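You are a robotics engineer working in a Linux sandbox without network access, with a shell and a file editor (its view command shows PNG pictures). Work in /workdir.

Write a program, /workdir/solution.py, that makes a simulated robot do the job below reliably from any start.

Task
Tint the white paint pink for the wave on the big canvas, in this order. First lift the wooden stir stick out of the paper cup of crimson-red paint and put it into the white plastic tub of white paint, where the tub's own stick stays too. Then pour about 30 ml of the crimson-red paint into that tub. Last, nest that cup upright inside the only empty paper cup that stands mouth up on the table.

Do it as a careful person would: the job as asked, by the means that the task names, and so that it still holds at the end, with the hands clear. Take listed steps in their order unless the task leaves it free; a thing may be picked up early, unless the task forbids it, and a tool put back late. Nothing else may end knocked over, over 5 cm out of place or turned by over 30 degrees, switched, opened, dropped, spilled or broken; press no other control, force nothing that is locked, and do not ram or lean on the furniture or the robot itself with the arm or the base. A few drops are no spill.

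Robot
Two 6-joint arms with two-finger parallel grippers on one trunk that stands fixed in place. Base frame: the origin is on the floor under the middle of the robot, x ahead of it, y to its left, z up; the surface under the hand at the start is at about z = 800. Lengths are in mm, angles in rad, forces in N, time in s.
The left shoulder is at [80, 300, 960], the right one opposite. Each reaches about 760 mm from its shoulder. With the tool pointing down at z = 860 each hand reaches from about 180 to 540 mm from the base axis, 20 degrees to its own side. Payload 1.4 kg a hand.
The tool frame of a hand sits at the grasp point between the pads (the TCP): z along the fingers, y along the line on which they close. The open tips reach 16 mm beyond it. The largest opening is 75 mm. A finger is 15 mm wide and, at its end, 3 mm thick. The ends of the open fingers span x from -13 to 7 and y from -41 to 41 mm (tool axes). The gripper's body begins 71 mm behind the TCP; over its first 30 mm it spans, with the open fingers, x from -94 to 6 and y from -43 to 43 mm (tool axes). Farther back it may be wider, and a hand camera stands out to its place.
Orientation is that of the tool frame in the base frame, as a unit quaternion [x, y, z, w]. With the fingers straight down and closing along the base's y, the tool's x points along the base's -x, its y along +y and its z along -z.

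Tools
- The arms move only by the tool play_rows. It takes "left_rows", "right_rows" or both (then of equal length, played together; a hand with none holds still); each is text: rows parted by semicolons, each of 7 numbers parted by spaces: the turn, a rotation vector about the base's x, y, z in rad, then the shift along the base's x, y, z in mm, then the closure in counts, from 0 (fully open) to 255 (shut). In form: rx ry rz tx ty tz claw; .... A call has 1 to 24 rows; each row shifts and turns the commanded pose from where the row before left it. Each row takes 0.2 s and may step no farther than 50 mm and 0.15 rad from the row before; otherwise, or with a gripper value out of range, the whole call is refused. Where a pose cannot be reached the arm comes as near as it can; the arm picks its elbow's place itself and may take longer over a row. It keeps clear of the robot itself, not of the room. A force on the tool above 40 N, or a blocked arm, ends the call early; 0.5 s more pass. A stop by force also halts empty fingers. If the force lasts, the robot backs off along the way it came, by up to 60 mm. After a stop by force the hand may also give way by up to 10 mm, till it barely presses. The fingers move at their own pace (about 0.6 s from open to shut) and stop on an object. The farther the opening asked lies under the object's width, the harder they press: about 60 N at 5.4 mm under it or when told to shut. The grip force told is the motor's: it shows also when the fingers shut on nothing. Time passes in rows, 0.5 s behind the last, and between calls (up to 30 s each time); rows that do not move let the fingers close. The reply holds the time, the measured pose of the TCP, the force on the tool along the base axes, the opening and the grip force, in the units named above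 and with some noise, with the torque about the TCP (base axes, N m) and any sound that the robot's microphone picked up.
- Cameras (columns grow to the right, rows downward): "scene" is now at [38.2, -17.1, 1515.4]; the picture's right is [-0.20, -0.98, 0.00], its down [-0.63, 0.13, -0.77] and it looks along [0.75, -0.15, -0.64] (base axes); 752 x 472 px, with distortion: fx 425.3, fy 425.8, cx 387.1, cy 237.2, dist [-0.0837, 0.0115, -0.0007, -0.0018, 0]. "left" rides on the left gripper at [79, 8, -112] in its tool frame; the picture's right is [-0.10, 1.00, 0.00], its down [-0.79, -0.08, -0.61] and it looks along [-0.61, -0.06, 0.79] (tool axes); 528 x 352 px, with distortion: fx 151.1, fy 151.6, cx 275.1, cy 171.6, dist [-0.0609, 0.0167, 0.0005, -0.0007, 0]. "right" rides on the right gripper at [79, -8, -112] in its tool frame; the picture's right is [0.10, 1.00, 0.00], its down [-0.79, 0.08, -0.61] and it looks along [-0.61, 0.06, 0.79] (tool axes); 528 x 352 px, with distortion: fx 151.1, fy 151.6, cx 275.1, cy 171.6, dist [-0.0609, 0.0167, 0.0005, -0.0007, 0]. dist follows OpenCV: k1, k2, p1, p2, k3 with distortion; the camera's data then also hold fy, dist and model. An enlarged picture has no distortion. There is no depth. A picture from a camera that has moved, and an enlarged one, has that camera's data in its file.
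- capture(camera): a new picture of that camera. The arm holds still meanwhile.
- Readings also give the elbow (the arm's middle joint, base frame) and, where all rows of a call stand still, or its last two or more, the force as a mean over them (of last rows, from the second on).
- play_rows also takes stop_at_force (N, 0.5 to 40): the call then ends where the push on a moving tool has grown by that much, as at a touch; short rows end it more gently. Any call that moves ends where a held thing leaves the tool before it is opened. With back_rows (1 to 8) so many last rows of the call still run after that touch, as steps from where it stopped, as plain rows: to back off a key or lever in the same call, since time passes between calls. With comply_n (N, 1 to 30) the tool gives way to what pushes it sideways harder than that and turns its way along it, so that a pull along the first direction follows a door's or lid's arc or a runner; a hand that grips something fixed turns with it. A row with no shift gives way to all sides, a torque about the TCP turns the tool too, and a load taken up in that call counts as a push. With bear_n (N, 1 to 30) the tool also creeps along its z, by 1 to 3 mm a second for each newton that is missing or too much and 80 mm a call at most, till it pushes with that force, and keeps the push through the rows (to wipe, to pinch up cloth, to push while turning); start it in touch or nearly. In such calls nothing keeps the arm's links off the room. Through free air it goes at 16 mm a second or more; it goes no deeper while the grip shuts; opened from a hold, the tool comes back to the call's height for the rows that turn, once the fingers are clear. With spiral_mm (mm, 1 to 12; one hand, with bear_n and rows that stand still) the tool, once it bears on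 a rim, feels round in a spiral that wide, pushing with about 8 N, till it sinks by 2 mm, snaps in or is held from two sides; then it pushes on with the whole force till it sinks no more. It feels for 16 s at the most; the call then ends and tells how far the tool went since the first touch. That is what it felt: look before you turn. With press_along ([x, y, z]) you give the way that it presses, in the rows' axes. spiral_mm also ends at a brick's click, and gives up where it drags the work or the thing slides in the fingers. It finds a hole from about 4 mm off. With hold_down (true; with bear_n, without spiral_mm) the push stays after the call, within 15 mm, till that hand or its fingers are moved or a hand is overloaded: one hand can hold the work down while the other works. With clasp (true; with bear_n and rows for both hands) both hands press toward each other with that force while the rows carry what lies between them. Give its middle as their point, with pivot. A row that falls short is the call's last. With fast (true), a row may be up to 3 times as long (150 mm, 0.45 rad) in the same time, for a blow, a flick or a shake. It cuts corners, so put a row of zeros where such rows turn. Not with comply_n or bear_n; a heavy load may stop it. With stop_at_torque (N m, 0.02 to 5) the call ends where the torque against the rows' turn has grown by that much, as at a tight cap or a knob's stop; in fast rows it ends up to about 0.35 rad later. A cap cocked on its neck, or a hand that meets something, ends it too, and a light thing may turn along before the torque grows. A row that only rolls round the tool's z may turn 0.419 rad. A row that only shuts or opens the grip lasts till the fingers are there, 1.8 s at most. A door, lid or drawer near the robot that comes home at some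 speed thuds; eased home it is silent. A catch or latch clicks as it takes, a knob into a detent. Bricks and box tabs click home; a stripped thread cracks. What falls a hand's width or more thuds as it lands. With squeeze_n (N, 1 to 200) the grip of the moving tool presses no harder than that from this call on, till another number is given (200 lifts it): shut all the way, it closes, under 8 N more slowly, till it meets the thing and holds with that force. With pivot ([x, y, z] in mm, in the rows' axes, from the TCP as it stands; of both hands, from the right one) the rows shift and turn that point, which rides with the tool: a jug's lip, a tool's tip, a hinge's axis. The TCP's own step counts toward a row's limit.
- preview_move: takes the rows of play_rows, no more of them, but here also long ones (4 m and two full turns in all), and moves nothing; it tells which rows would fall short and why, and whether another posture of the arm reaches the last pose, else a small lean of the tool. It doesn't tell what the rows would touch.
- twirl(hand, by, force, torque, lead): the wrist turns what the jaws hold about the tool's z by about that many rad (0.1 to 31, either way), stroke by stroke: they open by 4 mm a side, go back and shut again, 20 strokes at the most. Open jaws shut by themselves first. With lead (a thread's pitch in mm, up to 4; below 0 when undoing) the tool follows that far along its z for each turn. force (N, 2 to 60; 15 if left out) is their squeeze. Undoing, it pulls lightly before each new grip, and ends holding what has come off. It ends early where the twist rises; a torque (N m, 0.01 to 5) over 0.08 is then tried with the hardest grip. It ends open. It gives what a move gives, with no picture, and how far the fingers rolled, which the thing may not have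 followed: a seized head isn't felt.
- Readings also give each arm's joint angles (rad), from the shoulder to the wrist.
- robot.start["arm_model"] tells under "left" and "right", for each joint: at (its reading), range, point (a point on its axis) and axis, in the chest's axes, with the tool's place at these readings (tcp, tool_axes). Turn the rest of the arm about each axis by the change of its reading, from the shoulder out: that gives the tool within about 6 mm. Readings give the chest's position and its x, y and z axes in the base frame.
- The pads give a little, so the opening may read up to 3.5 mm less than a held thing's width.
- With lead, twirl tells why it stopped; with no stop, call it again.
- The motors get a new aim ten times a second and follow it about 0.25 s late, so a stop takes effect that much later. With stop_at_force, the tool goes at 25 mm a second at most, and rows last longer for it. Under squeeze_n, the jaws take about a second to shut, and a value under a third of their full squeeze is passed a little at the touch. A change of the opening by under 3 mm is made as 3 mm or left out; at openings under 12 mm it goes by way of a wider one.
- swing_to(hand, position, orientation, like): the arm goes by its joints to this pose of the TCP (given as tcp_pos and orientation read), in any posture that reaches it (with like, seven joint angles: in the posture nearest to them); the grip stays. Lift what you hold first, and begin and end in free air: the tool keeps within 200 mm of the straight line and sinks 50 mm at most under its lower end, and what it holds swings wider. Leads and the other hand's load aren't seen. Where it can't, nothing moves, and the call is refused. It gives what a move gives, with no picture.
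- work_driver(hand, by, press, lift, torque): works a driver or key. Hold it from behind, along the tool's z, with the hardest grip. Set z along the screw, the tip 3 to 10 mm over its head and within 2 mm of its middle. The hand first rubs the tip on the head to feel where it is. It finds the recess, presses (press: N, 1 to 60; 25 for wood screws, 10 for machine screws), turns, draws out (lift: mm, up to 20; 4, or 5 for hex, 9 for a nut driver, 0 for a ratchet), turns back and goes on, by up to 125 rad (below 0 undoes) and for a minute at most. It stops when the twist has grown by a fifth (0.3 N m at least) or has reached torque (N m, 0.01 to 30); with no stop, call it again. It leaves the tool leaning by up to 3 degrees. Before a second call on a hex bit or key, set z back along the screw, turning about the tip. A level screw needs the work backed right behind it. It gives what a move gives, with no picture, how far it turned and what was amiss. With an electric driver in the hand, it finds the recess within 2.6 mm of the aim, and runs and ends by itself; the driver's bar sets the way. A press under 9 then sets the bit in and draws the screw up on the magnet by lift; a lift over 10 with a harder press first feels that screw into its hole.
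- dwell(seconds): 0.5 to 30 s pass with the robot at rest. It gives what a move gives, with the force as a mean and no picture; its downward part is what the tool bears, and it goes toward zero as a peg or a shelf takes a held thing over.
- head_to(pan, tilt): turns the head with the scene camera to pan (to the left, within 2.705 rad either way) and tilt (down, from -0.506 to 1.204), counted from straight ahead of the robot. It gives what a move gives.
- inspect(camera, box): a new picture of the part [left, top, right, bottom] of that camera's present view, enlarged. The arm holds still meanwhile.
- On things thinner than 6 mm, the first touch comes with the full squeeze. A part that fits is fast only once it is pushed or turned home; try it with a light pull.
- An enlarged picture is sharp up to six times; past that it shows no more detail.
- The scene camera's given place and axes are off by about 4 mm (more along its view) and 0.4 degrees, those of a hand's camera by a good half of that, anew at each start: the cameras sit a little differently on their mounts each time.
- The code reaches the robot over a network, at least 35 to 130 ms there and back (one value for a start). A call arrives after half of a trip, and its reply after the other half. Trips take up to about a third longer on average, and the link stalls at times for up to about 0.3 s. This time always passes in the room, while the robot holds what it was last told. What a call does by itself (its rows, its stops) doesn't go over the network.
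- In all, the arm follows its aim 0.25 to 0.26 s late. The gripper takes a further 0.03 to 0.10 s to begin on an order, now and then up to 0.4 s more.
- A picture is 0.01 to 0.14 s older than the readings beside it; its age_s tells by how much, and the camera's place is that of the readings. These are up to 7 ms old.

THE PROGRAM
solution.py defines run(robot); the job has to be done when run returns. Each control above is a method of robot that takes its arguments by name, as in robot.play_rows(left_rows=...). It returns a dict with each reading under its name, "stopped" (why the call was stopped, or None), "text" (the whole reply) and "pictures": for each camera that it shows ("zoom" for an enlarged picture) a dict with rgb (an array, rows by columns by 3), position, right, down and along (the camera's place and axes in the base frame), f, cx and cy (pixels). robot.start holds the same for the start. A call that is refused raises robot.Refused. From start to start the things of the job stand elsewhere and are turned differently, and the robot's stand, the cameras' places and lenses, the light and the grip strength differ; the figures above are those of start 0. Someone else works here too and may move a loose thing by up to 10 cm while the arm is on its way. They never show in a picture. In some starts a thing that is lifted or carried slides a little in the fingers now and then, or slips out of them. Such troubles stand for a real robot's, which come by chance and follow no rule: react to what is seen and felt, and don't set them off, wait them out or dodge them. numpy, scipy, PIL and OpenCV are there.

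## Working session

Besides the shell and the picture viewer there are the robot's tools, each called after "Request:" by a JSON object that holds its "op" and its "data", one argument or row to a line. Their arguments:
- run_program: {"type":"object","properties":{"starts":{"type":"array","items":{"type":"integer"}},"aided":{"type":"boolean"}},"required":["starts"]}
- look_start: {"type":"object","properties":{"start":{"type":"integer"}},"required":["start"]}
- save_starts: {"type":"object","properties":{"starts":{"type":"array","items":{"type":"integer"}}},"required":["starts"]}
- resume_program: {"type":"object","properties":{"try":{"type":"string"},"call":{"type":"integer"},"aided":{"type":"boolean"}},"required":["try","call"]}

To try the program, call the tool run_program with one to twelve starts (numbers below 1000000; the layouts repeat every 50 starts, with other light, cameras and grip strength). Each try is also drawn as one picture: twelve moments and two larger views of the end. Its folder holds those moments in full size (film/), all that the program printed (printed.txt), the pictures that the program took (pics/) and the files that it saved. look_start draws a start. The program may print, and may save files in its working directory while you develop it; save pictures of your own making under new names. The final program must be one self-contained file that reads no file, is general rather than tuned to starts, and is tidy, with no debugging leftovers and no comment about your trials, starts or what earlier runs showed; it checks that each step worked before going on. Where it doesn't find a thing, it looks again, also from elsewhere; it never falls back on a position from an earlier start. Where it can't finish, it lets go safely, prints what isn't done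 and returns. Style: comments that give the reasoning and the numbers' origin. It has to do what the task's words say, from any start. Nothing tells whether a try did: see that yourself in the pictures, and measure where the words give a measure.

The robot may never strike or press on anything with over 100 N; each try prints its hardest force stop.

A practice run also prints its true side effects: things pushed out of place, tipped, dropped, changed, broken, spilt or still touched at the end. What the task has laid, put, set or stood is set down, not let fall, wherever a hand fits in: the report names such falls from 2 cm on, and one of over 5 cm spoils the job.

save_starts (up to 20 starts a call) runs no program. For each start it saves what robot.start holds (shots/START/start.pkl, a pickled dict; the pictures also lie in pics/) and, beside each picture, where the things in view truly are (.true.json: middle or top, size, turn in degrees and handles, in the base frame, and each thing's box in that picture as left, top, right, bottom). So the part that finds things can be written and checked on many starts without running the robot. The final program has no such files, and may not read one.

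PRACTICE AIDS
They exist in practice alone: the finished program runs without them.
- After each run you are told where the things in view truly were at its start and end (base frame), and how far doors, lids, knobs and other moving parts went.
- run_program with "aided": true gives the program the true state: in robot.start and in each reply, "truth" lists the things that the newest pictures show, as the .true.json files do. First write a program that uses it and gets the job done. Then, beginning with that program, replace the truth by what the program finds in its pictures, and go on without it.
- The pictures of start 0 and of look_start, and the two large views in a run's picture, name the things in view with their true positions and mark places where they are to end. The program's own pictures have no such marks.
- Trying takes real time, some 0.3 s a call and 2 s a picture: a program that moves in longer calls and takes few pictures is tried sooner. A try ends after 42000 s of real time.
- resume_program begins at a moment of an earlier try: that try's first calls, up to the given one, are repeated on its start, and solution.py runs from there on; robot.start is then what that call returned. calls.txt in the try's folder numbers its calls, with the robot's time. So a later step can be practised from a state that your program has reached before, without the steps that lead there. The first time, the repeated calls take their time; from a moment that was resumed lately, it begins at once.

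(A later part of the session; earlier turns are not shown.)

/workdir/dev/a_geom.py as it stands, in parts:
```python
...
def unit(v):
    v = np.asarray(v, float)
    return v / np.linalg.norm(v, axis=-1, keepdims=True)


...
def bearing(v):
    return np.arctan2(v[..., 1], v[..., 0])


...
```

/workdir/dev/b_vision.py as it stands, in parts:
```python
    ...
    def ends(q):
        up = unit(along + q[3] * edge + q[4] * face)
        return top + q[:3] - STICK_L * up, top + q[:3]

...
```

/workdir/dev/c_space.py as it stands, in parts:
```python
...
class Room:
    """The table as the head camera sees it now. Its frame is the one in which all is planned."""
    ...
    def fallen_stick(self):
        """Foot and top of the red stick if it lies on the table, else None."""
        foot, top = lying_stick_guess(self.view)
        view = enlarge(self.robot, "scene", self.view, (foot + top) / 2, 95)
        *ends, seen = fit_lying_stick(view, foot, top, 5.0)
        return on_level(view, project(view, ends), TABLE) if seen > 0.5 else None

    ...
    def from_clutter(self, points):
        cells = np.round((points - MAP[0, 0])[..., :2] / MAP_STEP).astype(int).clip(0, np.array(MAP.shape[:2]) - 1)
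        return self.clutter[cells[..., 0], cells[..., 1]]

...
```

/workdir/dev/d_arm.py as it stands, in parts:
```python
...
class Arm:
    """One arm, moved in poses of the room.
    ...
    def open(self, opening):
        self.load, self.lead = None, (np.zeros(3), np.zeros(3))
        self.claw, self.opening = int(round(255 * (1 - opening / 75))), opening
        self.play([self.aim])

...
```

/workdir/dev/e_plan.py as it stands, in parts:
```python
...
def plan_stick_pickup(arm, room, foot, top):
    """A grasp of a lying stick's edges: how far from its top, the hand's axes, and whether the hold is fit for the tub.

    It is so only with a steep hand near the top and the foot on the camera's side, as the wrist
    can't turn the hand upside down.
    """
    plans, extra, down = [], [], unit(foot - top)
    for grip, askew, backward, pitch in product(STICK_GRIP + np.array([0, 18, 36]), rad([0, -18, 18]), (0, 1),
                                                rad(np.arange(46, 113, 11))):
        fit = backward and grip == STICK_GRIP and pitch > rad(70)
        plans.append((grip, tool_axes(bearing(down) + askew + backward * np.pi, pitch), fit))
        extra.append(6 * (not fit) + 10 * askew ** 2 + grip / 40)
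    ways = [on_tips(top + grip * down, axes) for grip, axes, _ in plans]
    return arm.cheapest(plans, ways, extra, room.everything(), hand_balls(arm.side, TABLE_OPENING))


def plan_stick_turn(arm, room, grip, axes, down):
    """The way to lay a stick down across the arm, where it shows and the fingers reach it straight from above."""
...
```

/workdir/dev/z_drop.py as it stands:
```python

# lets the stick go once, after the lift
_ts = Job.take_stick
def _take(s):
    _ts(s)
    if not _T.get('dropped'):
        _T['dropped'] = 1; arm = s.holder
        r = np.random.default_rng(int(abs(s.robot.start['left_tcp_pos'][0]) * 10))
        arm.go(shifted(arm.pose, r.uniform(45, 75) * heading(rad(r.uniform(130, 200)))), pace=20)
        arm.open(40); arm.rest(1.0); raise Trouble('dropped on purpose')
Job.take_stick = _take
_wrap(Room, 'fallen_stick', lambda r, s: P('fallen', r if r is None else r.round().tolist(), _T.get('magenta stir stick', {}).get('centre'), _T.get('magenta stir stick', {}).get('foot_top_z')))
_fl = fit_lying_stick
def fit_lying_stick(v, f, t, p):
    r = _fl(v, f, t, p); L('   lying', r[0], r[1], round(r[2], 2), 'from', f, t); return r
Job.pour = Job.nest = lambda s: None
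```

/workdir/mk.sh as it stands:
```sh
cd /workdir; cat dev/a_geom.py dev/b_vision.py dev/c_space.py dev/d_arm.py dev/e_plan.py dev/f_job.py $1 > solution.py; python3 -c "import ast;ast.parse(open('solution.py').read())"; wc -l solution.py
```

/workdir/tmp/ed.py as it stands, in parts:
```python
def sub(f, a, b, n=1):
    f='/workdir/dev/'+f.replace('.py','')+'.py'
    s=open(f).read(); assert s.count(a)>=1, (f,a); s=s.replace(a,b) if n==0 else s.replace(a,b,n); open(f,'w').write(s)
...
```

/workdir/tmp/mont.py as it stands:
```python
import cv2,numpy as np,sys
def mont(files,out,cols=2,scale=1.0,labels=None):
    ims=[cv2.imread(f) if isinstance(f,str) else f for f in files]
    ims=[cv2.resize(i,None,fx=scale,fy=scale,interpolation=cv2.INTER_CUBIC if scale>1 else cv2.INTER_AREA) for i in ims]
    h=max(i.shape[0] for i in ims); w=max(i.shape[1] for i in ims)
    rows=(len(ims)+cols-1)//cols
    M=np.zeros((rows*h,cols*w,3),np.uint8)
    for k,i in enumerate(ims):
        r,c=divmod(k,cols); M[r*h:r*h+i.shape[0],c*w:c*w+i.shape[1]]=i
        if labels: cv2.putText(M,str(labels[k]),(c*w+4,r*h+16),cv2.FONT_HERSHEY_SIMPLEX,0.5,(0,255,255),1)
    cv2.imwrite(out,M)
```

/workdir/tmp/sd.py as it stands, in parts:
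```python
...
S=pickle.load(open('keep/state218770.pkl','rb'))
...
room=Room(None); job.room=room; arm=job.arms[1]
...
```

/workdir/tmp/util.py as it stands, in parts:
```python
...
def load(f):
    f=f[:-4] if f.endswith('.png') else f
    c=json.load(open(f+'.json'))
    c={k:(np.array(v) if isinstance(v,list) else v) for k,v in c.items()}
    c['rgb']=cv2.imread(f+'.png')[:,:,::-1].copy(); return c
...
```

```bash
cd /workdir; for s in 7 5 33; do echo == $s; grep -E "TRUTH|fallen|lying|TROUBLE" runs/061_start$s/log.txt | cut -c1-200 | head -14; ls runs/061_start$s/pics | tail -4; done; cat tmp/v.py; sed -n 120,190p dev/b_vision.py
```

```text
== 7
 36    TRUTH magenta stir stick [601.0, -44.0, 962.0] 151.0 55 [900.0, 1024.0]
 37    TRUTH magenta stir stick [537.0, -24.0, 965.0] 151.0 54 [903.0, 1026.0]
 38    TRUTH magenta stir stick [500.0, -2.0, 811.0] 156.0 10 [799.0, 823.0]
 39 TROUBLE 39 dropped on purpose
 50    lying [570.  -36.8 792. ] [434.8  26.5 806.6] 0.81 from [567.2 -38.2 800. ] [434.8  32.2 800. ]
 50 fallen [[564.0, -36.0, 800.0], [439.0, 27.0, 800.0]] [500.0, -2.0, 811.0] [799.0, 823.0]
 50 TROUBLE 50 no arm has a clear way
 60    lying [568.2 -36.4 794.4] [432.5  25.5 809.7] 0.86 from [569.5 -33.5 800. ] [432.5  27.5 800. ]
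 60 fallen [[564.0, -36.0, 800.0], [438.0, 26.0, 800.0]] [500.0, -2.0, 811.0] [799.0, 823.0]
 60 TROUBLE 60 no arm has a clear way
 70    lying [570.5 -36.8 791.4] [435.3  26.7 805.7] 0.77 from [567.2 -38.2 800. ] [434.8  32.2 800. ]
 70 fallen [[564.0, -36.0, 800.0], [439.0, 27.0, 800.0]] [500.0, -2.0, 811.0] [799.0, 823.0]
 70 TROUBLE 70 no arm has a clear way
 80    lying [569.6 -36.7 792.6] [434.3  26.3 807.4] 0.76 from [567.2 -38.2 800. ] [434.8  32.2 800. ]
099_zoom.json
099_zoom.png
100_zoom.json
100_zoom.png
== 5
 35    TRUTH magenta stir stick [646.0, 3.0, 954.0] 148.0 56 [891.0, 1016.0]
 36    TRUTH magenta stir stick [606.0, 54.0, 951.0] 149.0 56 [889.0, 1014.0]
 37    TRUTH magenta stir stick [568.0, 85.0, 814.0] 144.0 9 [812.0, 817.0]
 38 TROUBLE 38 dropped on purpose
 48    lying [628.6  41.8 804.8] [507.7 130.6 801.9] 1.0 from [630.7  42.9 800. ] [509.3 131.1 800. ]
 48 fallen [[633.0, 42.0, 800.0], [509.0, 131.0, 800.0]] [568.0, 85.0, 814.0] [812.0, 817.0]
 48 TROUBLE 48 no arm has a clear way
 57    lying [628.5  41.8 804.9] [507.7 130.6 801.9] 1.0 from [630.7  42.9 800. ] [509.3 131.1 800. ]
 57 fallen [[633.0, 42.0, 800.0], [509.0, 131.0, 800.0]] [568.0, 85.0, 814.0] [812.0, 817.0]
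 57 TROUBLE 57 no arm has a clear way
 66    lying [628.5  41.8 805. ] [507.7 130.6 801.9] 1.0 from [630.7  42.9 800. ] [509.3 131.1 800. ]
 66 fallen [[633.0, 42.0, 800.0], [509.0, 131.0, 800.0]] [568.0, 85.0, 814.0] [812.0, 817.0]
 66 TROUBLE 66 no arm has a clear way
 76    lying [628.4  41.8 805. ] [507.5 130.5 802.2] 1.0 from [630.7  42.9 800. ] [509.3 131.1 800. ]
093_zoom.json
093_zoom.png
094_zoom.json
094_zoom.png
== 33
 35    TRUTH magenta stir stick [699.0, -51.0, 963.0] 148.0 55 [902.0, 1025.0]
 36    TRUTH magenta stir stick [640.0, -42.0, 963.0] 148.0 55 [901.0, 1025.0]
 37    TRUTH magenta stir stick [594.0, -16.0, 811.0] 143.0 12 [799.0, 823.0]
 38 TROUBLE 38 dropped on purpose
 48    lying [664.1 -65.8 788.1] [546.1  25.7 801.6] 0.57 from [657.5 -66.2 800. ] [542.5  30.2 800. ]
 48 fallen [[654.0, -65.0, 800.0], [547.0, 26.0, 800.0]] [594.0, -16.0, 811.0] [799.0, 823.0]
 48 TROUBLE 48 no arm has a clear way
 57    lying [664.1 -65.8 788.1] [546.2  25.9 801.4] 0.57 from [657.5 -66.2 800. ] [542.5  30.2 800. ]
 57 fallen [[654.0, -65.0, 800.0], [547.0, 26.0, 800.0]] [594.0, -16.0, 811.0] [799.0, 823.0]
 57 TROUBLE 57 no arm has a clear way
 66    lying [664.  -65.8 788.3] [546.1  25.9 801.8] 0.59 from [657.5 -66.2 800. ] [542.5  30.2 800. ]
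 66 fallen [[654.0, -65.0, 800.0], [547.0, 26.0, 800.0]] [594.0, -16.0, 811.0] [799.0, 823.0]
 66 TROUBLE 66 no arm has a clear way
 75    lying [663.4 -65.6 789.1] [544.5  24.7 802.7] 0.49 from [654.5 -66.2 800. ] [539.5  30.2 800. ]
095_zoom.json
095_zoom.png
096_zoom.json
096_zoom.png
from util import *
import os
if os.path.exists('tmp/m.png'): os.remove('tmp/m.png')
def rd(a):
    r,s=(a.split(':')+['*'])[:2]; return glob.glob('runs/%03d_start%s'%(int(r),s))[0]
run=rd(sys.argv[1]); cols=int(sys.argv[2]); sc=float(sys.argv[3]); ims=[]; names=[]
args=sys.argv[4:]
if args and args[0][0]=='c':   # pictures taken by calls a-b
    a,b=map(int,args[0][1:].split('-')); calls=[l.split() for l in open(run+'/calls.txt')]
    pc=[int(c[0]) for c in calls if c[-1] in('inspect','capture')]; fs=[f for f in sorted(glob.glob(run+'/pics/*.png')) if '/000_' not in f]
    items=[(f,'c%d'%c) for c,f in zip(pc,fs) if a<=c<=b]
else:
    items=[]
    for n in args:
        if '/' in n: r,n=n.split('/'); run=rd(r)
        items.append((glob.glob(f'{run}/pics/{int(n):03d}_*.png')[0],n))
for f,n in items:
    im=cv2.imread(f)
    if im.shape[1]==528: im=im[::-1,::-1].copy()
    im=(255*(im/255.)**0.8).astype('uint8')
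    ims.append(cv2.resize(im,(int(528*sc),int(528*sc*im.shape[0]/im.shape[1])),interpolation=cv2.INTER_AREA if sc<=1 else cv2.INTER_CUBIC)); names.append(n+' '+f.split('/')[-1][:3])
mont(ims,'tmp/m.png',cols,1,names)
                                   (guess - params) / sigma ** 2 - slope.T @ (weight * miss))
        params = params + step
    hits = strong & (np.abs(misses(params)) < np.maximum(0.7, 1.0 / scales))
    shown = shows(view, np.concatenate([c[0] for c in outline(params)]))
    return params, hits[shown].mean() if shown.mean() > LEAST_SHOWN else 0.0


def fit_round(view, outline, base, axis, place, lean, reaches):
    """Fits a round thing's foot and axis, known to `place` mm and `lean` rad; also gives the share seen."""
    e1 = unit(np.cross(axis, view["position"] - base))
    e2, middle = np.cross(axis, e1), base + 40 * axis

    def pose(q):
        tilted = unit(axis + q[3] * e1 + q[4] * e2)
        return middle + q[:3] - 40 * tilted, tilted

    q, seen = fit_edges(view, lambda q: outline(view["position"], *pose(q)), np.zeros(5),
                        np.r_[np.broadcast_to(place, 3), lean, lean], reaches)
    return (*pose(q), seen)


def best_place(view, score, base, search):
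    """The foot within `search` mm of base for which score(feet) is highest, the nearer the better."""
    look = unit(base + 40 * UP - view["position"])
    side = unit(np.cross(look, UP))
    steps = np.linspace(-search, search, 25)
    grid = np.stack(np.meshgrid(steps, steps, steps[::6] * 0.7), -1).reshape(-1, 3)
    feet = base + grid @ np.array([side, np.cross(look, side), look])
    scores = score(feet) - 0.1 * ((grid / search) ** 2).mean(1)
    return feet[scores.argmax()], scores.max()


def cup_outline(eye, base, axis):
    low, high = CUP_BAND
    side = side_angle(base, axis, CUP_R0, CUP_FLARE, eye)
    arc, heights = np.linspace(-0.9, 0.9, 36) * side, np.linspace(low + 2, high - 2, 20)
    curves = [(ring(base, axis, cup_radius(h), h, arc, eye), way * axis, "teal", "fall", 0.07)
              for h, way in ((high, 1), (low, -1))]
    for angle in (side, -side):
        points = ring(base, axis, cup_radius(heights), heights, angle, eye)
        curves.append((points, unit(points - base - heights[:, None] * axis), "teal", "fall", 0.07))
    return curves


def cup_rim(eye, base, axis):
    points = ring(base, axis, *CUP_BEAD, np.linspace(0, 2 * np.pi, 60, endpoint=False), eye)
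    return points, unit(points - base - CUP_BEAD[1] * axis), "light", 1.7, 0.03


def band_score(view, feet, axis=UP):
    """For each place of a cup's foot: how well a teal band between two white ones shows there."""
    middle, eye = feet.mean(0), view["position"]
    side = side_angle(middle, axis, CUP_R0, CUP_FLARE, eye)
    angles = np.linspace(-0.8, 0.8, 7) * side

    def teal(radius, heights, angles):
        offsets = ring(middle, axis, radius, heights, angles, eye).reshape(-1, 3) - middle
        values = sample(channel(view, "teal"), project(view, feet[:, None] + offsets))
        return np.clip((np.nan_to_num(values, nan=0.17) - 0.1) / 0.14, 0, 1).mean(1)

    inner, outer = np.array([[20.0], [38.0], [56.0]]), np.array([[5.0], [11.0], [65.0], [70.0]])
    beside = teal(cup_radius(inner) + 5, inner, np.array([side, -side]))
    return teal(cup_radius(inner), inner, angles) - teal(cup_radius(outer), outer, angles) - 0.4 * beside


def standing_cup_outline(eye, base, axis):
    """Seen edge on, the rim shows no ridge and is left out."""
    from_above = bool(unit(eye - base - CUP_H * axis) @ axis > 0.12)
    return lambda *pose: cup_outline(*pose) + [cup_rim(*pose)] * from_above
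```

```bash
cd /workdir; export OMP_NUM_THREADS=1 OPENBLAS_NUM_THREADS=1; cat tmp/util.py | head -40; python3 - <<'E'
import glob,cv2,numpy as np
ims=[]
for s,c in ((7,50),(5,48),(33,48)):
    run='runs/061_start%d'%s
    calls=[l.split() for l in open(run+'/calls.txt')]
    pc=[int(x[0]) for x in calls if x[-1] in('inspect','capture')]; fs=[f for f in sorted(glob.glob(run+'/pics/*.png')) if '/000_' not in f]
    it=[(c_,f) for c_,f in zip(pc,fs) if c-10<=c_<=c+1]
    print(it)
    f=[f for c_,f in it if c_<=c][-1]
    im=cv2.imread(f); ims.append(cv2.resize(im,(600,int(600*im.shape[0]/im.shape[1]))))
h=max(i.shape[0] for i in ims)
cv2.imwrite('tmp/m.png',np.hstack([np.pad(i,((0,h-i.shape[0]),(0,0),(0,0))) for i in ims]))
E
```

```text
import json,cv2,numpy as np,sys,glob,pickle
sys.path.insert(0,'/workdir/tmp'); sys.path.insert(0,'/workdir/dev')
from mont import mont
def load(f):
    f=f[:-4] if f.endswith('.png') else f
    c=json.load(open(f+'.json'))
    c={k:(np.array(v) if isinstance(v,list) else v) for k,v in c.items()}
    c['rgb']=cv2.imread(f+'.png')[:,:,::-1].copy(); return c
def bgr(c,g=1.0): return (255*(c['rgb'][:,:,::-1]/255.)**g).astype('uint8').copy()
def dots(im,uv,col=(0,255,0),s=1,r=1):
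    for u,v in np.reshape(uv,(-1,2)):
        if np.isfinite(u) and abs(u)<1e4 and abs(v)<1e4: cv2.circle(im,(int(round(((u+.5)*s-.5)*16)),int(round(((v+.5)*s-.5)*16))),int(r*16),col,-1,cv2.LINE_AA,4)
[(43, 'runs/061_start7/pics/050_scene.png'), (44, 'runs/061_start7/pics/051_zoom.png'), (45, 'runs/061_start7/pics/052_zoom.png'), (46, 'runs/061_start7/pics/053_zoom.png'), (47, 'runs/061_start7/pics/054_zoom.png'), (48, 'runs/061_start7/pics/055_zoom.png'), (49, 'runs/061_start7/pics/056_zoom.png'), (50, 'runs/061_start7/pics/057_zoom.png')]
[(42, 'runs/061_start5/pics/049_scene.png'), (43, 'runs/061_start5/pics/050_zoom.png'), (44, 'runs/061_start5/pics/051_zoom.png'), (45, 'runs/061_start5/pics/052_zoom.png'), (46, 'runs/061_start5/pics/053_zoom.png'), (47, 'runs/061_start5/pics/054_zoom.png'), (48, 'runs/061_start5/pics/055_zoom.png')]
[(42, 'runs/061_start33/pics/050_scene.png'), (43, 'runs/061_start33/pics/051_zoom.png'), (44, 'runs/061_start33/pics/052_zoom.png'), (45, 'runs/061_start33/pics/053_zoom.png'), (46, 'runs/061_start33/pics/054_zoom.png'), (47, 'runs/061_start33/pics/055_zoom.png'), (48, 'runs/061_start33/pics/056_zoom.png')]
```

View /workdir/tmp/m.png

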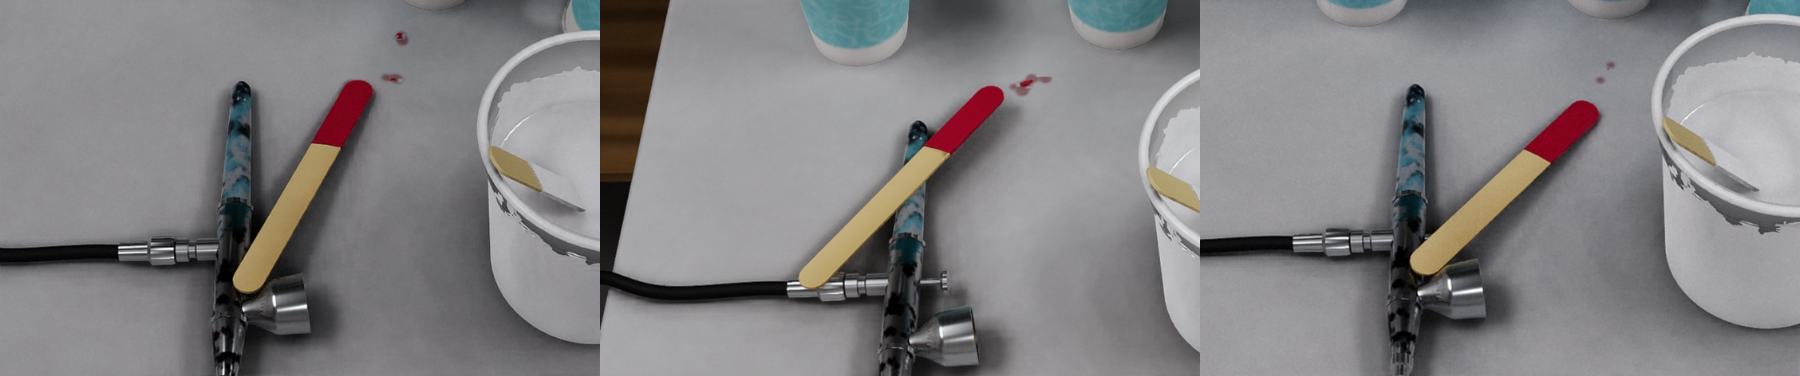

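```bash
cd /workdir; export OMP_NUM_THREADS=1 OPENBLAS_NUM_THREADS=1; cat tmp/sd2.py; cat > tmp/pk.py <<'E'
from util import *
import os
os.system('cat dev/a_geom.py dev/b_vision.py dev/c_space.py dev/d_arm.py dev/e_plan.py dev/f_job.py > tmp/S.py')
import S
from S import *
np.set_printoptions(suppress=True, precision=1, linewidth=200)
class Replay:
    def __init__(s, run, first, start):
        s.fs=[f for f in sorted(glob.glob(run+'/pics/*.png')) if int(f.split('/')[-1][:3])>=first]; s.start=start
    def capture(s,camera): return {'pictures':{'scene':load(s.fs.pop(0))}}
    def inspect(s,**k): return {'pictures':{'zoom':load(s.fs.pop(0))}}
for st,first in ((7,50),(5,49),(33,50)):
    start=pickle.load(open('shots/%d/start.pkl'%st,'rb'))
    r=Replay('runs/061_start%d'%st,first,start); room=Room(r); ends=room.fallen_stick(); print(st,ends.tolist() if ends is not None else None)
    foot,top=ends; down=unit(foot-top)
    print('  clutter along', room.from_clutter(top+np.arange(10,141,10)[:,None]*down))
    for side in ('left','right'):
        arm=Arm(r,side); c,p=plan_stick_pickup(arm,room,foot,top)
        print('  ',side,c,p and (p[0],np.degrees(bearing(p[1][:,2])),np.degrees(np.arcsin(-p[1][2,2])),p[2]), p and not p[2] and plan_stick_turn(arm,room,p[0],p[1],down) is not None)
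E
cd tmp; python3 - <<'E'
from ed import *
sub('e_plan',"STICK_GRIP + np.array([0, 18, 36])","STICK_GRIP + np.arange(0, 73, 12)")
E
cd ..; python3 tmp/pk.py
```

```text
from sd import *
t=time.time(); c,g=plan_set_down(arm,job.arms,room,near); f,a=arm.load.place(g); print(c,ap(g),f,D(np.arccos(a[2])),time.time()-t)
7 [[564.0423386268548, -36.393699619860264, 800.0], [438.5626166639332, 26.755796192688862, 800.0]]
  clutter along [ 9.   8.4  9.   9.  15.  19.2 22.8 13.2  3.   0.   0.   0.   3.  12.6]
   left 10.217309404065304 (np.float64(82.0), np.float64(-26.714491646748517), np.float64(57.00000000000001), 0) True
   right 10.43986420698705 (np.float64(82.0), np.float64(-26.714491646748517), np.float64(57.00000000000001), 0) True
5 [[632.6497433601887, 42.12943973295129, 800.0], [508.96371401168346, 130.948737340402, 800.0]]
  clutter along [18.  15.  15.  12.6 12.6 18.6 16.2 13.2  9.6  3.   0.   0.   0.   3. ]
   left inf None None
   right inf None None
33 [[653.7493653050865, -64.76466290281319, 800.0], [547.1970417954747, 25.76736162106159, 800.0]]
  clutter along [ 8.4  8.4  9.  15.6 22.8 32.4 23.4 12.6  4.2  0.   0.   3.   3.  13.2]
   left 9.86814951995542 (np.float64(70.0), np.float64(-40.35284338459242), np.float64(46.0), 0) True
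   right inf None None
```

```bash
cd /workdir; cat dev/z_dbg.py dev/z_drop.py > dev/z_tmp.py; sh mk.sh dev/z_tmp.py
```

```text
1857 solution.py
```

Request:
{"op": "run_program", "data": {
  "starts": [7,33,12,18],
  "aided": true
}}

```text
start 7: the program ran to its end; ended at 112 s after 113 calls; force stops 0; side effects: none; picture: runs/062_start7/film.png
truly, at the start (base frame, mm): magenta stir stick middle [625.0, -62.0, 867.0], turned 148.0 degrees; white paint tub middle [460.0, -135.0, 854.0], turned 90.0 degrees; magenta paint cup middle [643.0, -73.0, 839.0], turned 90.0 degrees; empty paper cup middle [720.0, 124.0, 839.0], turned 159.0 degrees; white stir stick middle [457.0, -126.0, 861.0], turned 109.0 degrees; upturned paper cup middle [604.0, -178.0, 839.0], turned -50.0 degrees; airbrush middle [472.0, 42.0, 808.0], turned 179.0 degrees; airbrush trigger middle [462.0, 15.0, 811.0], slid to -0.0 (shut 0.0, open 3.0); blue stir stick middle [708.0, -18.0, 867.0], turned -173.0 degrees; large wet canvas middle [800.0, -450.0, 893.0], turned 90.0 degrees; blue paint cup middle [729.0, -16.0, 839.0], turned 90.0 degrees
truly, at the end (base frame, mm): magenta stir stick middle [498.0, -2.0, 811.0], turned 151.0 degrees; white paint tub middle [460.0, -135.0, 854.0], turned 90.0 degrees; magenta paint cup middle [643.0, -73.0, 839.0], turned 90.0 degrees; empty paper cup middle [720.0, 124.0, 839.0], turned 159.0 degrees; white stir stick middle [457.0, -126.0, 861.0], turned 109.0 degrees; upturned paper cup middle [604.0, -178.0, 839.0], turned -50.0 degrees
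truly, parts that move: airbrush trigger slides from 0 (shut) to 3 (open) mm: -0 at the start, -0 to -0 on the way, -0 at the end
Setback: dropped on purpose
Setback: the fingers missed the stick
Setback: no arm has a clear way
Setback: no arm has a clear way
Setback: no arm has a clear way
Not done: the stick is not in the tub; the paint is not poured; the cup is not nested
shut l 14.5 [597.8 -50.  911.3] az-30 p25
release stick [571.2 -55.7 903.3] tilt 37.0
TROUBLE 40 dropped on purpose
fallen [[559.0, -43.0, 800.0], [439.0, 32.0, 800.0]] [498.0, -2.0, 811.0] [800.0, 823.0]
shut l 0.0 [493.4   5.4 830.5] az-32 p57
TROUBLE 71 the fingers missed the stick
fallen [[559.0, -43.0, 800.0], [440.0, 33.0, 800.0]] [498.0, -2.0, 811.0] [800.0, 823.0]
TROUBLE 84 no arm has a clear way
fallen [[559.0, -43.0, 800.0], [440.0, 33.0, 800.0]] [498.0, -2.0, 811.0] [800.0, 823.0]
TROUBLE 94 no arm has a clear way
fallen [[559.0, -43.0, 800.0], [440.0, 33.0, 800.0]] [498.0, -2.0, 811.0] [800.0, 823.0]
TROUBLE 104 no arm has a clear way
peak MB 212 limit (-1, -1) (-1, -1)

start 33: the program ran to its end; ended at 262 s after 197 calls; force stops 0; side effects: none; picture: runs/062_start33/film.png
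truly, at the start (base frame, mm): magenta stir stick middle [725.0, -62.0, 867.0], turned 148.0 degrees; white paint tub middle [560.0, -135.0, 854.0], turned 90.0 degrees; magenta paint cup middle [743.0, -73.0, 839.0], turned 90.0 degrees; empty paper cup middle [737.0, 63.0, 839.0], turned 99.0 degrees; white stir stick middle [557.0, -126.0, 861.0], turned 109.0 degrees; airbrush middle [572.0, 42.0, 808.0], turned 179.0 degrees; upturned paper cup middle [704.0, -178.0, 839.0], turned -50.0 degrees
truly, at the end (base frame, mm): magenta stir stick middle [594.0, -38.0, 801.0], turned 144.0 degrees; white paint tub middle [560.0, -135.0, 854.0], turned 90.0 degrees; magenta paint cup middle [741.0, -72.0, 839.0], turned 89.0 degrees; empty paper cup middle [737.0, 63.0, 839.0], turned 99.0 degrees; white stir stick middle [557.0, -126.0, 861.0], turned 109.0 degrees
truly, parts that move: airbrush trigger slides from 0 (shut) to 3 (open) mm: -0 at the start, -0 to -0 on the way, -0 at the end
Setback: dropped on purpose
Setback: stopped in row 8 (left hand): the held thing left the tool; the commanded pose is now the measured one
Setback: stopped in row 8 (left hand): the held thing left the tool; the commanded pose is now the measured one
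Setback: stopped in row 8 (left hand): the held thing left the tool; the commanded pose is now the measured one
Setback: stopped in row 7 (left hand): the held thing left the tool; the commanded pose is now the measured one
Not done: the stick is not in the tub; the paint is not poured; the cup is not nested
shut l 14.6 [694.9 -48.5 904.5] az-32 p20
release stick [669.2 -63.7 884.4] tilt 33.5
TROUBLE 39 dropped on purpose
fallen [[658.0, -69.0, 800.0], [536.0, 18.0, 800.0]] [598.0, -20.0, 801.0] [800.0, 802.0]
shut l 14.5 [606.6 -27.5 816.3] az-36 p45
STOPPED stopped in row 8 (left hand): the held thing left the tool; the commanded pose is now the measured one
TROUBLE 73 stopped in row 8 (left hand): the held thing left the tool; the commanded pose is now the measured one
release stick [660.6 -67.  859. ] tilt 86.4
fallen [[655.0, -75.0, 800.0], [551.0, -2.0, 800.0]] [595.0, -26.0, 801.0] [800.0, 802.0]
shut l 14.2 [598.1 -25.  816.8] az-36 p46
STOPPED stopped in row 8 (left hand): the held thing left the tool; the commanded pose is now the measured one
TROUBLE 110 stopped in row 8 (left hand): the held thing left the tool; the commanded pose is now the measured one
release stick [678.  -83.5 853.1] tilt 84.3
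fallen [[652.0, -79.0, 800.0], [544.0, -0.0, 800.0]] [593.0, -30.0, 801.0] [800.0, 802.0]
shut l 14.2 [594.6 -33.3 815.1] az-37 p45
STOPPED stopped in row 8 (left hand): the held thing left the tool; the commanded pose is now the measured one
TROUBLE 147 stopped in row 8 (left hand): the held thing left the tool; the commanded pose is now the measured one
release stick [670.4 -90.  850.9] tilt 84.4
fallen [[651.0, -85.0, 800.0], [540.0, -1.0, 800.0]] [593.0, -34.0, 801.0] [800.0, 802.0]
shut l 14.5 [592.7 -30.2 816.7] az-38 p45
STOPPED stopped in row 7 (left hand): the held thing left the tool; the commanded pose is now the measured one
TROUBLE 185 stopped in row 7 (left hand): the held thing left the tool; the commanded pose is now the measured one
release stick [666.7 -90.5 848. ] tilt 84.6
peak MB 212 limit (-1, -1) (-1, -1)

start 12: the program ran to its end; ended at 310 s after 239 calls; force stops 0; side effects: none; picture: runs/062_start12/film.png
truly, at the start (base frame, mm): magenta stir stick middle [575.0, -62.0, 867.0], turned 148.0 degrees; white paint tub middle [410.0, -135.0, 854.0], turned 90.0 degrees; magenta paint cup middle [593.0, -73.0, 839.0], turned 90.0 degrees; empty paper cup middle [723.0, 106.0, 839.0], turned -162.0 degrees; white stir stick middle [407.0, -126.0, 861.0], turned 109.0 degrees; upturned paper cup middle [554.0, -178.0, 839.0], turned -50.0 degrees; airbrush middle [422.0, 42.0, 808.0], turned 179.0 degrees; airbrush trigger middle [412.0, 15.0, 811.0], slid to -0.0 (shut 0.0, open 3.0); blue stir stick middle [658.0, -18.0, 867.0], turned -173.0 degrees; large wet canvas middle [750.0, -450.0, 893.0], turned 90.0 degrees; blue paint cup middle [679.0, -16.0, 839.0], turned 90.0 degrees
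truly, at the end (base frame, mm): magenta stir stick middle [409.0, -148.0, 864.0], turned -148.0 degrees; white paint tub middle [410.0, -135.0, 854.0], turned 90.0 degrees; magenta paint cup middle [594.0, -72.0, 839.0], turned 92.0 degrees; empty paper cup middle [723.0, 106.0, 839.0], turned -162.0 degrees; white stir stick middle [406.0, -127.0, 861.0], turned 109.0 degrees; upturned paper cup middle [554.0, -178.0, 839.0], turned -50.0 degrees; upturned paper cup middle [554.0, -722.0, 839.0], turned -50.0 degrees
truly, parts that move: airbrush trigger slides from 0 (shut) to 3 (open) mm: -0 at the start, -0 to -0 on the way, -0 at the end
Setback: dropped on purpose
Setback: the right arm fell short
Setback: the fingers missed the stick
Setback: the fallen stick does not show
Done: about 0 ml poured.
shut l 14.5 [554.7 -44.7 907. ] az-28 p25
release stick [528.  -81.6 895.3] tilt 35.2
TROUBLE 38 dropped on purpose
fallen [[523.0, -57.0, 800.0], [375.0, -26.0, 800.0]] [445.0, -44.0, 801.0] [800.0, 802.0]
shut r 15.8 [419.  -37.1 816.8] az-31 p78
TROUBLE 81 the right arm fell short
release stick [484.1 -86.5 932.6] tilt 90.6
fallen [[522.0, -59.0, 800.0], [374.0, -28.0, 800.0]] [445.0, -44.0, 801.0] [800.0, 802.0]
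shut r 0.0 [418.7 -38.6 818.2] az-29 p78
TROUBLE 114 the fingers missed the stick
fallen [[523.0, -57.0, 800.0], [376.0, -24.0, 800.0]] [445.0, -44.0, 801.0] [800.0, 802.0]
shut r 14.2 [392.8 -28.3 819.9] az6 p68
release stick [ 237.9 -506.   803. ] tilt 89.1
fallen [[273.0, -513.0, 800.0], [260.0, -361.0, 800.0]] [264.0, -437.0, 801.0] [800.0, 802.0]
TROUBLE 181 the fallen stick does not show
fallen [[306.0, -454.0, 800.0], [292.0, -304.0, 800.0]] [295.0, -380.0, 801.0] [800.0, 802.0]
shut r 14.5 [ 299.  -329.6  816.3] az-83 p68
release stick [ 441.6 -127.   805.2] tilt 11.8
peak MB 211 limit (-1, -1) (-1, -1)

start 18: the program ran to its end; ended at 239 s after 199 calls; force stops 0; side effects: none; picture: runs/062_start18/film.png
truly, at the start (base frame, mm): magenta stir stick middle [575.0, -62.0, 867.0], turned 148.0 degrees; white paint tub middle [410.0, -135.0, 854.0], turned 90.0 degrees; magenta paint cup middle [593.0, -73.0, 839.0], turned 90.0 degrees; empty paper cup middle [674.0, 94.0, 839.0], turned 152.0 degrees; white stir stick middle [407.0, -126.0, 861.0], turned 109.0 degrees; upturned paper cup middle [554.0, -178.0, 839.0], turned -50.0 degrees; airbrush middle [422.0, 42.0, 808.0], turned 179.0 degrees; airbrush trigger middle [412.0, 15.0, 811.0], slid to -0.0 (shut 0.0, open 3.0); large wet canvas middle [750.0, -450.0, 893.0], turned 90.0 degrees; blue stir stick middle [658.0, -18.0, 867.0], turned -173.0 degrees; blue paint cup middle [679.0, -16.0, 839.0], turned 90.0 degrees; upturned paper cup middle [554.0, -722.0, 839.0], turned -50.0 degrees
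truly, at the end (base frame, mm): magenta stir stick middle [475.0, -8.0, 801.0], turned 155.0 degrees; white paint tub middle [410.0, -135.0, 854.0], turned 90.0 degrees; magenta paint cup middle [594.0, -73.0, 839.0], turned 91.0 degrees; empty paper cup middle [674.0, 94.0, 839.0], turned 152.0 degrees; white stir stick middle [407.0, -126.0, 861.0], turned 109.0 degrees; upturned paper cup middle [554.0, -178.0, 839.0], turned -50.0 degrees; upturned paper cup middle [554.0, -722.0, 839.0], turned -50.0 degrees
truly, parts that move: airbrush trigger slides from 0 (shut) to 3 (open) mm: -0 at the start, -0 to -0 on the way, -0 at the end
Setback: dropped on purpose
Setback: stopped in row 7 (left hand): the held thing left the tool; the commanded pose is now the measured one
Setback: stopped in row 7 (left hand): the held thing left the tool; the commanded pose is now the measured one
Setback: stopped in row 7 (left hand): the held thing left the tool; the commanded pose is now the measured one
Setback: stopped in row 4 (left hand): the held thing left the tool; the commanded pose is now the measured one
Not done: the stick is not in the tub; the paint is not poured; the cup is not nested
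shut l 14.6 [547.3 -39.9 908. ] az-28 p24
release stick [530.5 -55.4 904.5] tilt 36.1
TROUBLE 39 dropped on purpose
fallen [[547.0, -20.0, 800.0], [404.0, 10.0, 800.0]] [471.0, -9.0, 801.0] [800.0, 802.0]
shut l 14.4 [455.3 -15.3 816.5] az-12 p68
STOPPED stopped in row 7 (left hand): the held thing left the tool; the commanded pose is now the measured one
TROUBLE 71 stopped in row 7 (left hand): the held thing left the tool; the commanded pose is now the measured one
release stick [545.2 -29.4 846.6] tilt 88.3
fallen [[548.0, -25.0, 800.0], [403.0, 14.0, 800.0]] [471.0, -9.0, 801.0] [800.0, 802.0]
shut l 14.2 [454.8 -15.5 817.1] az-15 p68
STOPPED stopped in row 7 (left hand): the held thing left the tool; the commanded pose is now the measured one
TROUBLE 106 stopped in row 7 (left hand): the held thing left the tool; the commanded pose is now the measured one
release stick [545.1 -33.  845.7] tilt 88.2
fallen [[547.0, -31.0, 800.0], [405.0, 18.0, 800.0]] [473.0, -12.0, 801.0] [800.0, 802.0]
shut l 14.6 [459.6 -14.7 816.3] az-18 p68
STOPPED stopped in row 7 (left hand): the held thing left the tool; the commanded pose is now the measured one
TROUBLE 146 stopped in row 7 (left hand): the held thing left the tool; the commanded pose is now the measured one
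release stick [546.5 -37.7 847.2] tilt 88.3
fallen [[546.0, -35.0, 800.0], [407.0, 23.0, 800.0]] [473.0, -12.0, 801.0] [800.0, 802.0]
shut l 14.4 [452.4  -6.2 814.1] az-20 p79
STOPPED stopped in row 4 (left hand): the held thing left the tool; the commanded pose is now the measured one
TROUBLE 185 stopped in row 4 (left hand): the held thing left the tool; the commanded pose is now the measured one
release stick [545.9 -40.5 818.6] tilt 87.7
peak MB 212 limit (-1, -1) (-1, -1)
```

```bash
cd /workdir; for s in 18 33; do echo == $s; awk '$1>=50 && $1<=112' runs/062_start$s/log.txt | cut -c1-190 | grep -v survey; done; sed -n 64,72p runs/062_start18/calls.txt | cut -c1-300
```

```text
== 18
 50    lying [545.  -20.1 803.4] [398.2   9.9 810.3] 0.93 from [550.4 -18.6 800. ] [403.6  12.6 800. ]
 50 fallen [[547.0, -20.0, 800.0], [404.0, 10.0, 800.0]] [471.0, -9.0, 801.0] [800.0, 802.0]
 54    weak fit_round 0.63
 54    weak fit_round 0.63
 54    weak fit_round 0.63
 54   sight [ 3.4 11.7 -5.9] ax [-0.2 -2.1] off [ 2.7 -2.  -5.4] twist [ 3.4  1.1 -0.1] tcp-base [-224.5    4.   165.3]
 56 reach l [459.9  -1.8 907.1] az-12 p68 miss [ 0.6  1.5 -1.8] tw [ 0.4  0.1 -0.1] lead [2.  0.9 1.6] slack 54
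 58    weak fit_round 0.46
 58    weak fit_round 0.46
 58    weak fit_round 0.45
 60 reach l [459.9  -1.8 862.1] az-12 p68 miss [0.1 0.8 0.2] tw [-0.2 -0.1  0. ] lead [ 1.  -0.1 -0.4] slack 72
 61 reach l [459.9  -1.8 862.1] az-12 p68 miss [-0.   0.2 -1.5] tw [0.1 0.3 0.1] lead [ 1.  -0.1 -0.4] slack 70
 63    lying [546.3 -26.7 801.1] [398.1  -4.1 805.8] 0.94 from [547.4 -20.2 800. ] [403.6  10.1 800. ]
 64 reach l [455.  -12.7 841.1] az-12 p68 miss [ 0.8 -1.3  0.7] tw [-0.1  0.1 -0.1] lead [ 1.  -0.1 -0.4] slack 73
 66    lying [545.7 -29.1 799.7] [397.4  -6.5 803.5] 0.95 from [546.3 -26.7 801.1] [398.1  -4.1 805.8]
 67 reach l [454.3 -15.2 839.1] az-12 p68 miss [ 0.4 -0.3 -0.5] tw [-0.1  0.3 -0. ] lead [ 1.  -0.1 -0.4] slack 73
 70 shut l 14.4 [455.3 -15.3 816.5] az-12 p68
 71 STOPPED stopped in row 7 (left hand): the held thing left the tool; the commanded pose is now the measured one
 71    NOTE {'stopped in row 7 (left hand)': 'the held thing left the tool; the commanded pose is now the measured one'}
 71 TROUBLE 71 stopped in row 7 (left hand): the held thing left the tool; the commanded pose is now the measured one
 72 shut l 0.0 [454.9 -15.7 863.8] az-12 p68
 72 release stick [545.2 -29.4 846.6] tilt 88.3
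 85    lying [542.8 -25.2 807.2] [398.1  14.3 809.4] 0.98 from [552.1 -26.7 800. ] [407.9  14.7 800. ]
 85 fallen [[548.0, -25.0, 800.0], [403.0, 14.0, 800.0]] [471.0, -9.0, 801.0] [800.0, 802.0]
 89    weak fit_round 0.61
 89    weak fit_round 0.61
 89    weak fit_round 0.61
 89   sight [ 0.6 -0.1 -0.4] ax [-0.1  0.1] off [ 2.3 -2.2 -4.7] twist [ 3.5  1.1 -0.1] tcp-base [-223.8   11.9  161. ]
 90 reach l [458.5  -0.8 907.1] az-15 p68 miss [-1.3 -1.6 -2. ] tw [-0.   0.4  0. ] lead [ 0.6 -0.6 -1.2] slack 57
 92    weak fit_round 0.37
 92    weak fit_round 0.37
 92    weak fit_round 0.36
 93 reach l [458.5  -0.8 862.1] az-15 p68 miss [ 1.  -1.7  1.5] tw [-0.1 -0.1 -0.2] lead [ 0.6 -0.6 -1.2] slack 73
 94 reach l [458.5  -0.8 862.1] az-15 p68 miss [ 1.  -0.8  0. ] tw [-0.  -0.2 -0.4] lead [ 0.6 -0.6 -1.2] slack 74
 96    lying [547.  -31.6 802.4] [400.4   0.1 807.3] 0.98 from [548.  -25.5 800. ] [403.   14.5 800. ]
 97 reach l [456.7 -12.  842.5] az-15 p68 miss [-0.5  0.2  0.4] tw [-0.1 -0.2 -0.2] lead [ 0.6 -0.6 -1.2] slack 76
 99    lying [545.3 -33.9 800.8] [398.7  -2.3 804.4] 0.98 from [547.  -31.6 802.4] [400.4   0.1 807.3]
102 reach l [455.  -14.4 840.1] az-15 p68 miss [ 2.7 -3.7  5.4] tw [-0.4 -0.5 -0. ] lead [-0.2 -0.6 -2.5] slack 72
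104    TRUTH magenta stir stick [473.0, -12.0, 801.0] 159.0 179 [800.0, 802.0]
105 shut l 14.2 [454.8 -15.5 817.1] az-15 p68
106 STOPPED stopped in row 7 (left hand): the held thing left the tool; the commanded pose is now the measured one
106    NOTE {'stopped in row 7 (left hand)': 'the held thing left the tool; the commanded pose is now the measured one'}
106 TROUBLE 106 stopped in row 7 (left hand): the held thing left the tool; the commanded pose is now the measured one
107 shut l 0.0 [454.7 -14.9 862.6] az-14 p68
107 release stick [545.1 -33.  845.7] tilt 88.2
== 33
 50    lying [654.8 -68.5 803.1] [532.4  18.3 804.3] 0.83 from [666.7 -74.1 800. ] [545.3  14.1 800. ]
 50 fallen [[658.0, -69.0, 800.0], [536.0, 18.0, 800.0]] [598.0, -20.0, 801.0] [800.0, 802.0]
 55    weak fit_round 0.58
 55   sight [ -0.5 -15.1  -8.3] ax [0.6 0.7] off [ -1.   11.7 -10.8] twist [0.5 3.5 0. ] tcp-base [-234.4   10.4  163.6]
 56 reach l [596.7 -25.3 905.7] az-36 p46 miss [-1.4  0.2 -0.6] tw [-0.   0.2  0.2] lead [0.3 0.2 0.1] slack 25
 58   sight [-0.3 -0.6 -0.1] ax [0. 0.] off [ -0.8  12.3 -10.8] twist [0.5 3.4 0. ] tcp-base [-231.5   -2.9  103.6]
 59 reach l [596.7 -25.3 860.7] az-36 p46 miss [-1.1 -1.1 -2.3] tw [-0.3  0.5  0.1] lead [0.3 0.2 0.1] slack 35
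 60 reach l [596.7 -25.3 860.7] az-36 p46 miss [ 0.3 -0.5 -1.5] tw [ 0.   0.1 -0.1] lead [0.3 0.2 0.1] slack 35
 62    lying [660.5 -65.4 798.4] [541.7  25.8 805.2] 0.83 from [657.5 -68.8 800. ] [535.5  18.4 800. ]
 65 reach l [601.1 -20.1 837.2] az-36 p46 miss [-1.7 -0.1 -0.3] tw [-0.1  0.3  0.1] lead [ 0.6 -1.8  5.1] slack 40
 67    lying [664.3 -69.7 797.7] [545.6  21.9 804.1] 0.83 from [660.5 -65.4 798.4] [541.7  25.8 805.2]
 69 reach l [604.9 -24.2 836.3] az-36 p46 miss [-0.1 -0.7 -1.6] tw [ 0.2  0.1 -0.3] lead [ 0.1 -0.4 -2.4] slack 33
 71    TRUTH magenta stir stick [599.0, -25.0, 801.0] 146.0 180 [800.0, 802.0]
 72 shut l 14.5 [606.6 -27.5 816.3] az-36 p45
 73    TRUTH magenta stir stick [595.0, -26.0, 801.0] 145.0 180 [800.0, 802.0]
 73 STOPPED stopped in row 8 (left hand): the held thing left the tool; the commanded pose is now the measured one
 73    NOTE {'stopped in row 8 (left hand)': 'the held thing left the tool; the commanded pose is now the measured one'}
 73 TROUBLE 73 stopped in row 8 (left hand): the held thing left the tool; the commanded pose is now the measured one
 74 shut l 0.0 [603.1 -25.3 879. ] az-35 p46
 74 release stick [660.6 -67.  859. ] tilt 86.4
 87    lying [667.8 -76.  785.4] [540.7  -1.6 813.9] 0.89 from [663.7 -80.1 800. ] [542.3   8.1 800. ]
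 87 fallen [[655.0, -75.0, 800.0], [551.0, -2.0, 800.0]] [595.0, -26.0, 801.0] [800.0, 802.0]
 92   sight [-0.2 -0.2  0.4] ax [0.  0.2] off [ -0.7  12.1 -11.4] twist [0.7 3.4 0. ] tcp-base [-242.    -4.2  158. ]
 93 reach l [592.8 -31.  905.7] az-35 p46 miss [-0.5 -1.4  1. ] tw [ 0.  -0.3 -0.2] lead [ 0.2 -0.5 -0.6] slack 24
 95   sight [ 0.6 -0.2 -0.3] ax [-0.1 -0.1] off [ -1.   12.4 -10.5] twist [0.6 3.5 0. ] tcp-base [-235.2  -10.3  107.1]
 96 reach l [592.8 -31.  860.7] az-35 p46 miss [-1.5 -2.2  0.6] tw [ 0.1 -0.1 -0.1] lead [ 0.2 -0.5 -0.6] slack 36
 99 reach l [592.8 -31.  860.7] az-35 p46 miss [1.2 0.7 2.4] tw [-0.  -0.1  0.1] lead [ 1.2 -1.   6. ] slack 36
101    lying [671.5 -76.8 793. ] [551.3  11.6 808.5] 0.88 from [655.  -74.5 800. ] [550.9  -1.6 800. ]
102 reach l [592.2 -18.7 838.2] az-35 p46 miss [-0.4 -0.1  0.3] tw [-0.   0.1  0.3] lead [ 1.2 -1.   6. ] slack 48
104    lying [677.4 -83.1 792.9] [558.    6.7 806.8] 0.83 from [671.5 -76.8 793. ] [551.3  11.6 808.5]
106 reach l [598.6 -24.2 837.1] az-35 p46 miss [0.4 0.4 1.9] tw [-0.1  0.   0. ] lead [ 0.4 -1.4  1.5] slack 39
109 shut l 14.2 [598.1 -25.  816.8] az-36 p46
110    TRUTH magenta stir stick [593.0, -30.0, 801.0] 144.0 180 [800.0, 802.0]
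110    TRUTH airbrush trigger [557.0, 17.0, 811.0] None None None
110    TRUTH airbrush [568.0, 43.0, 808.0] 177.0 5 [787.0, 830.0]
110 STOPPED stopped in row 8 (left hand): the held thing left the tool; the commanded pose is now the measured one
110    NOTE {'stopped in row 8 (left hand)': 'the held thing left the tool; the commanded pose is now the measured one'}
110 TROUBLE 110 stopped in row 8 (left hand): the held thing left the tool; the commanded pose is now the measured one
111 shut l 0.0 [599.  -25.3 877.6] az-36 p46
111 release stick [678.  -83.5 853.1] tilt 84.3
64 72.3 s play_rows
65 74.1 s dwell
66 74.1 s inspect
67 75.2 s play_rows
68 77.1 s play_rows
69 79.6 s play_rows
70 80.3 s play_rows
71 82.7 s play_rows
72 83.5 s play_rows
```

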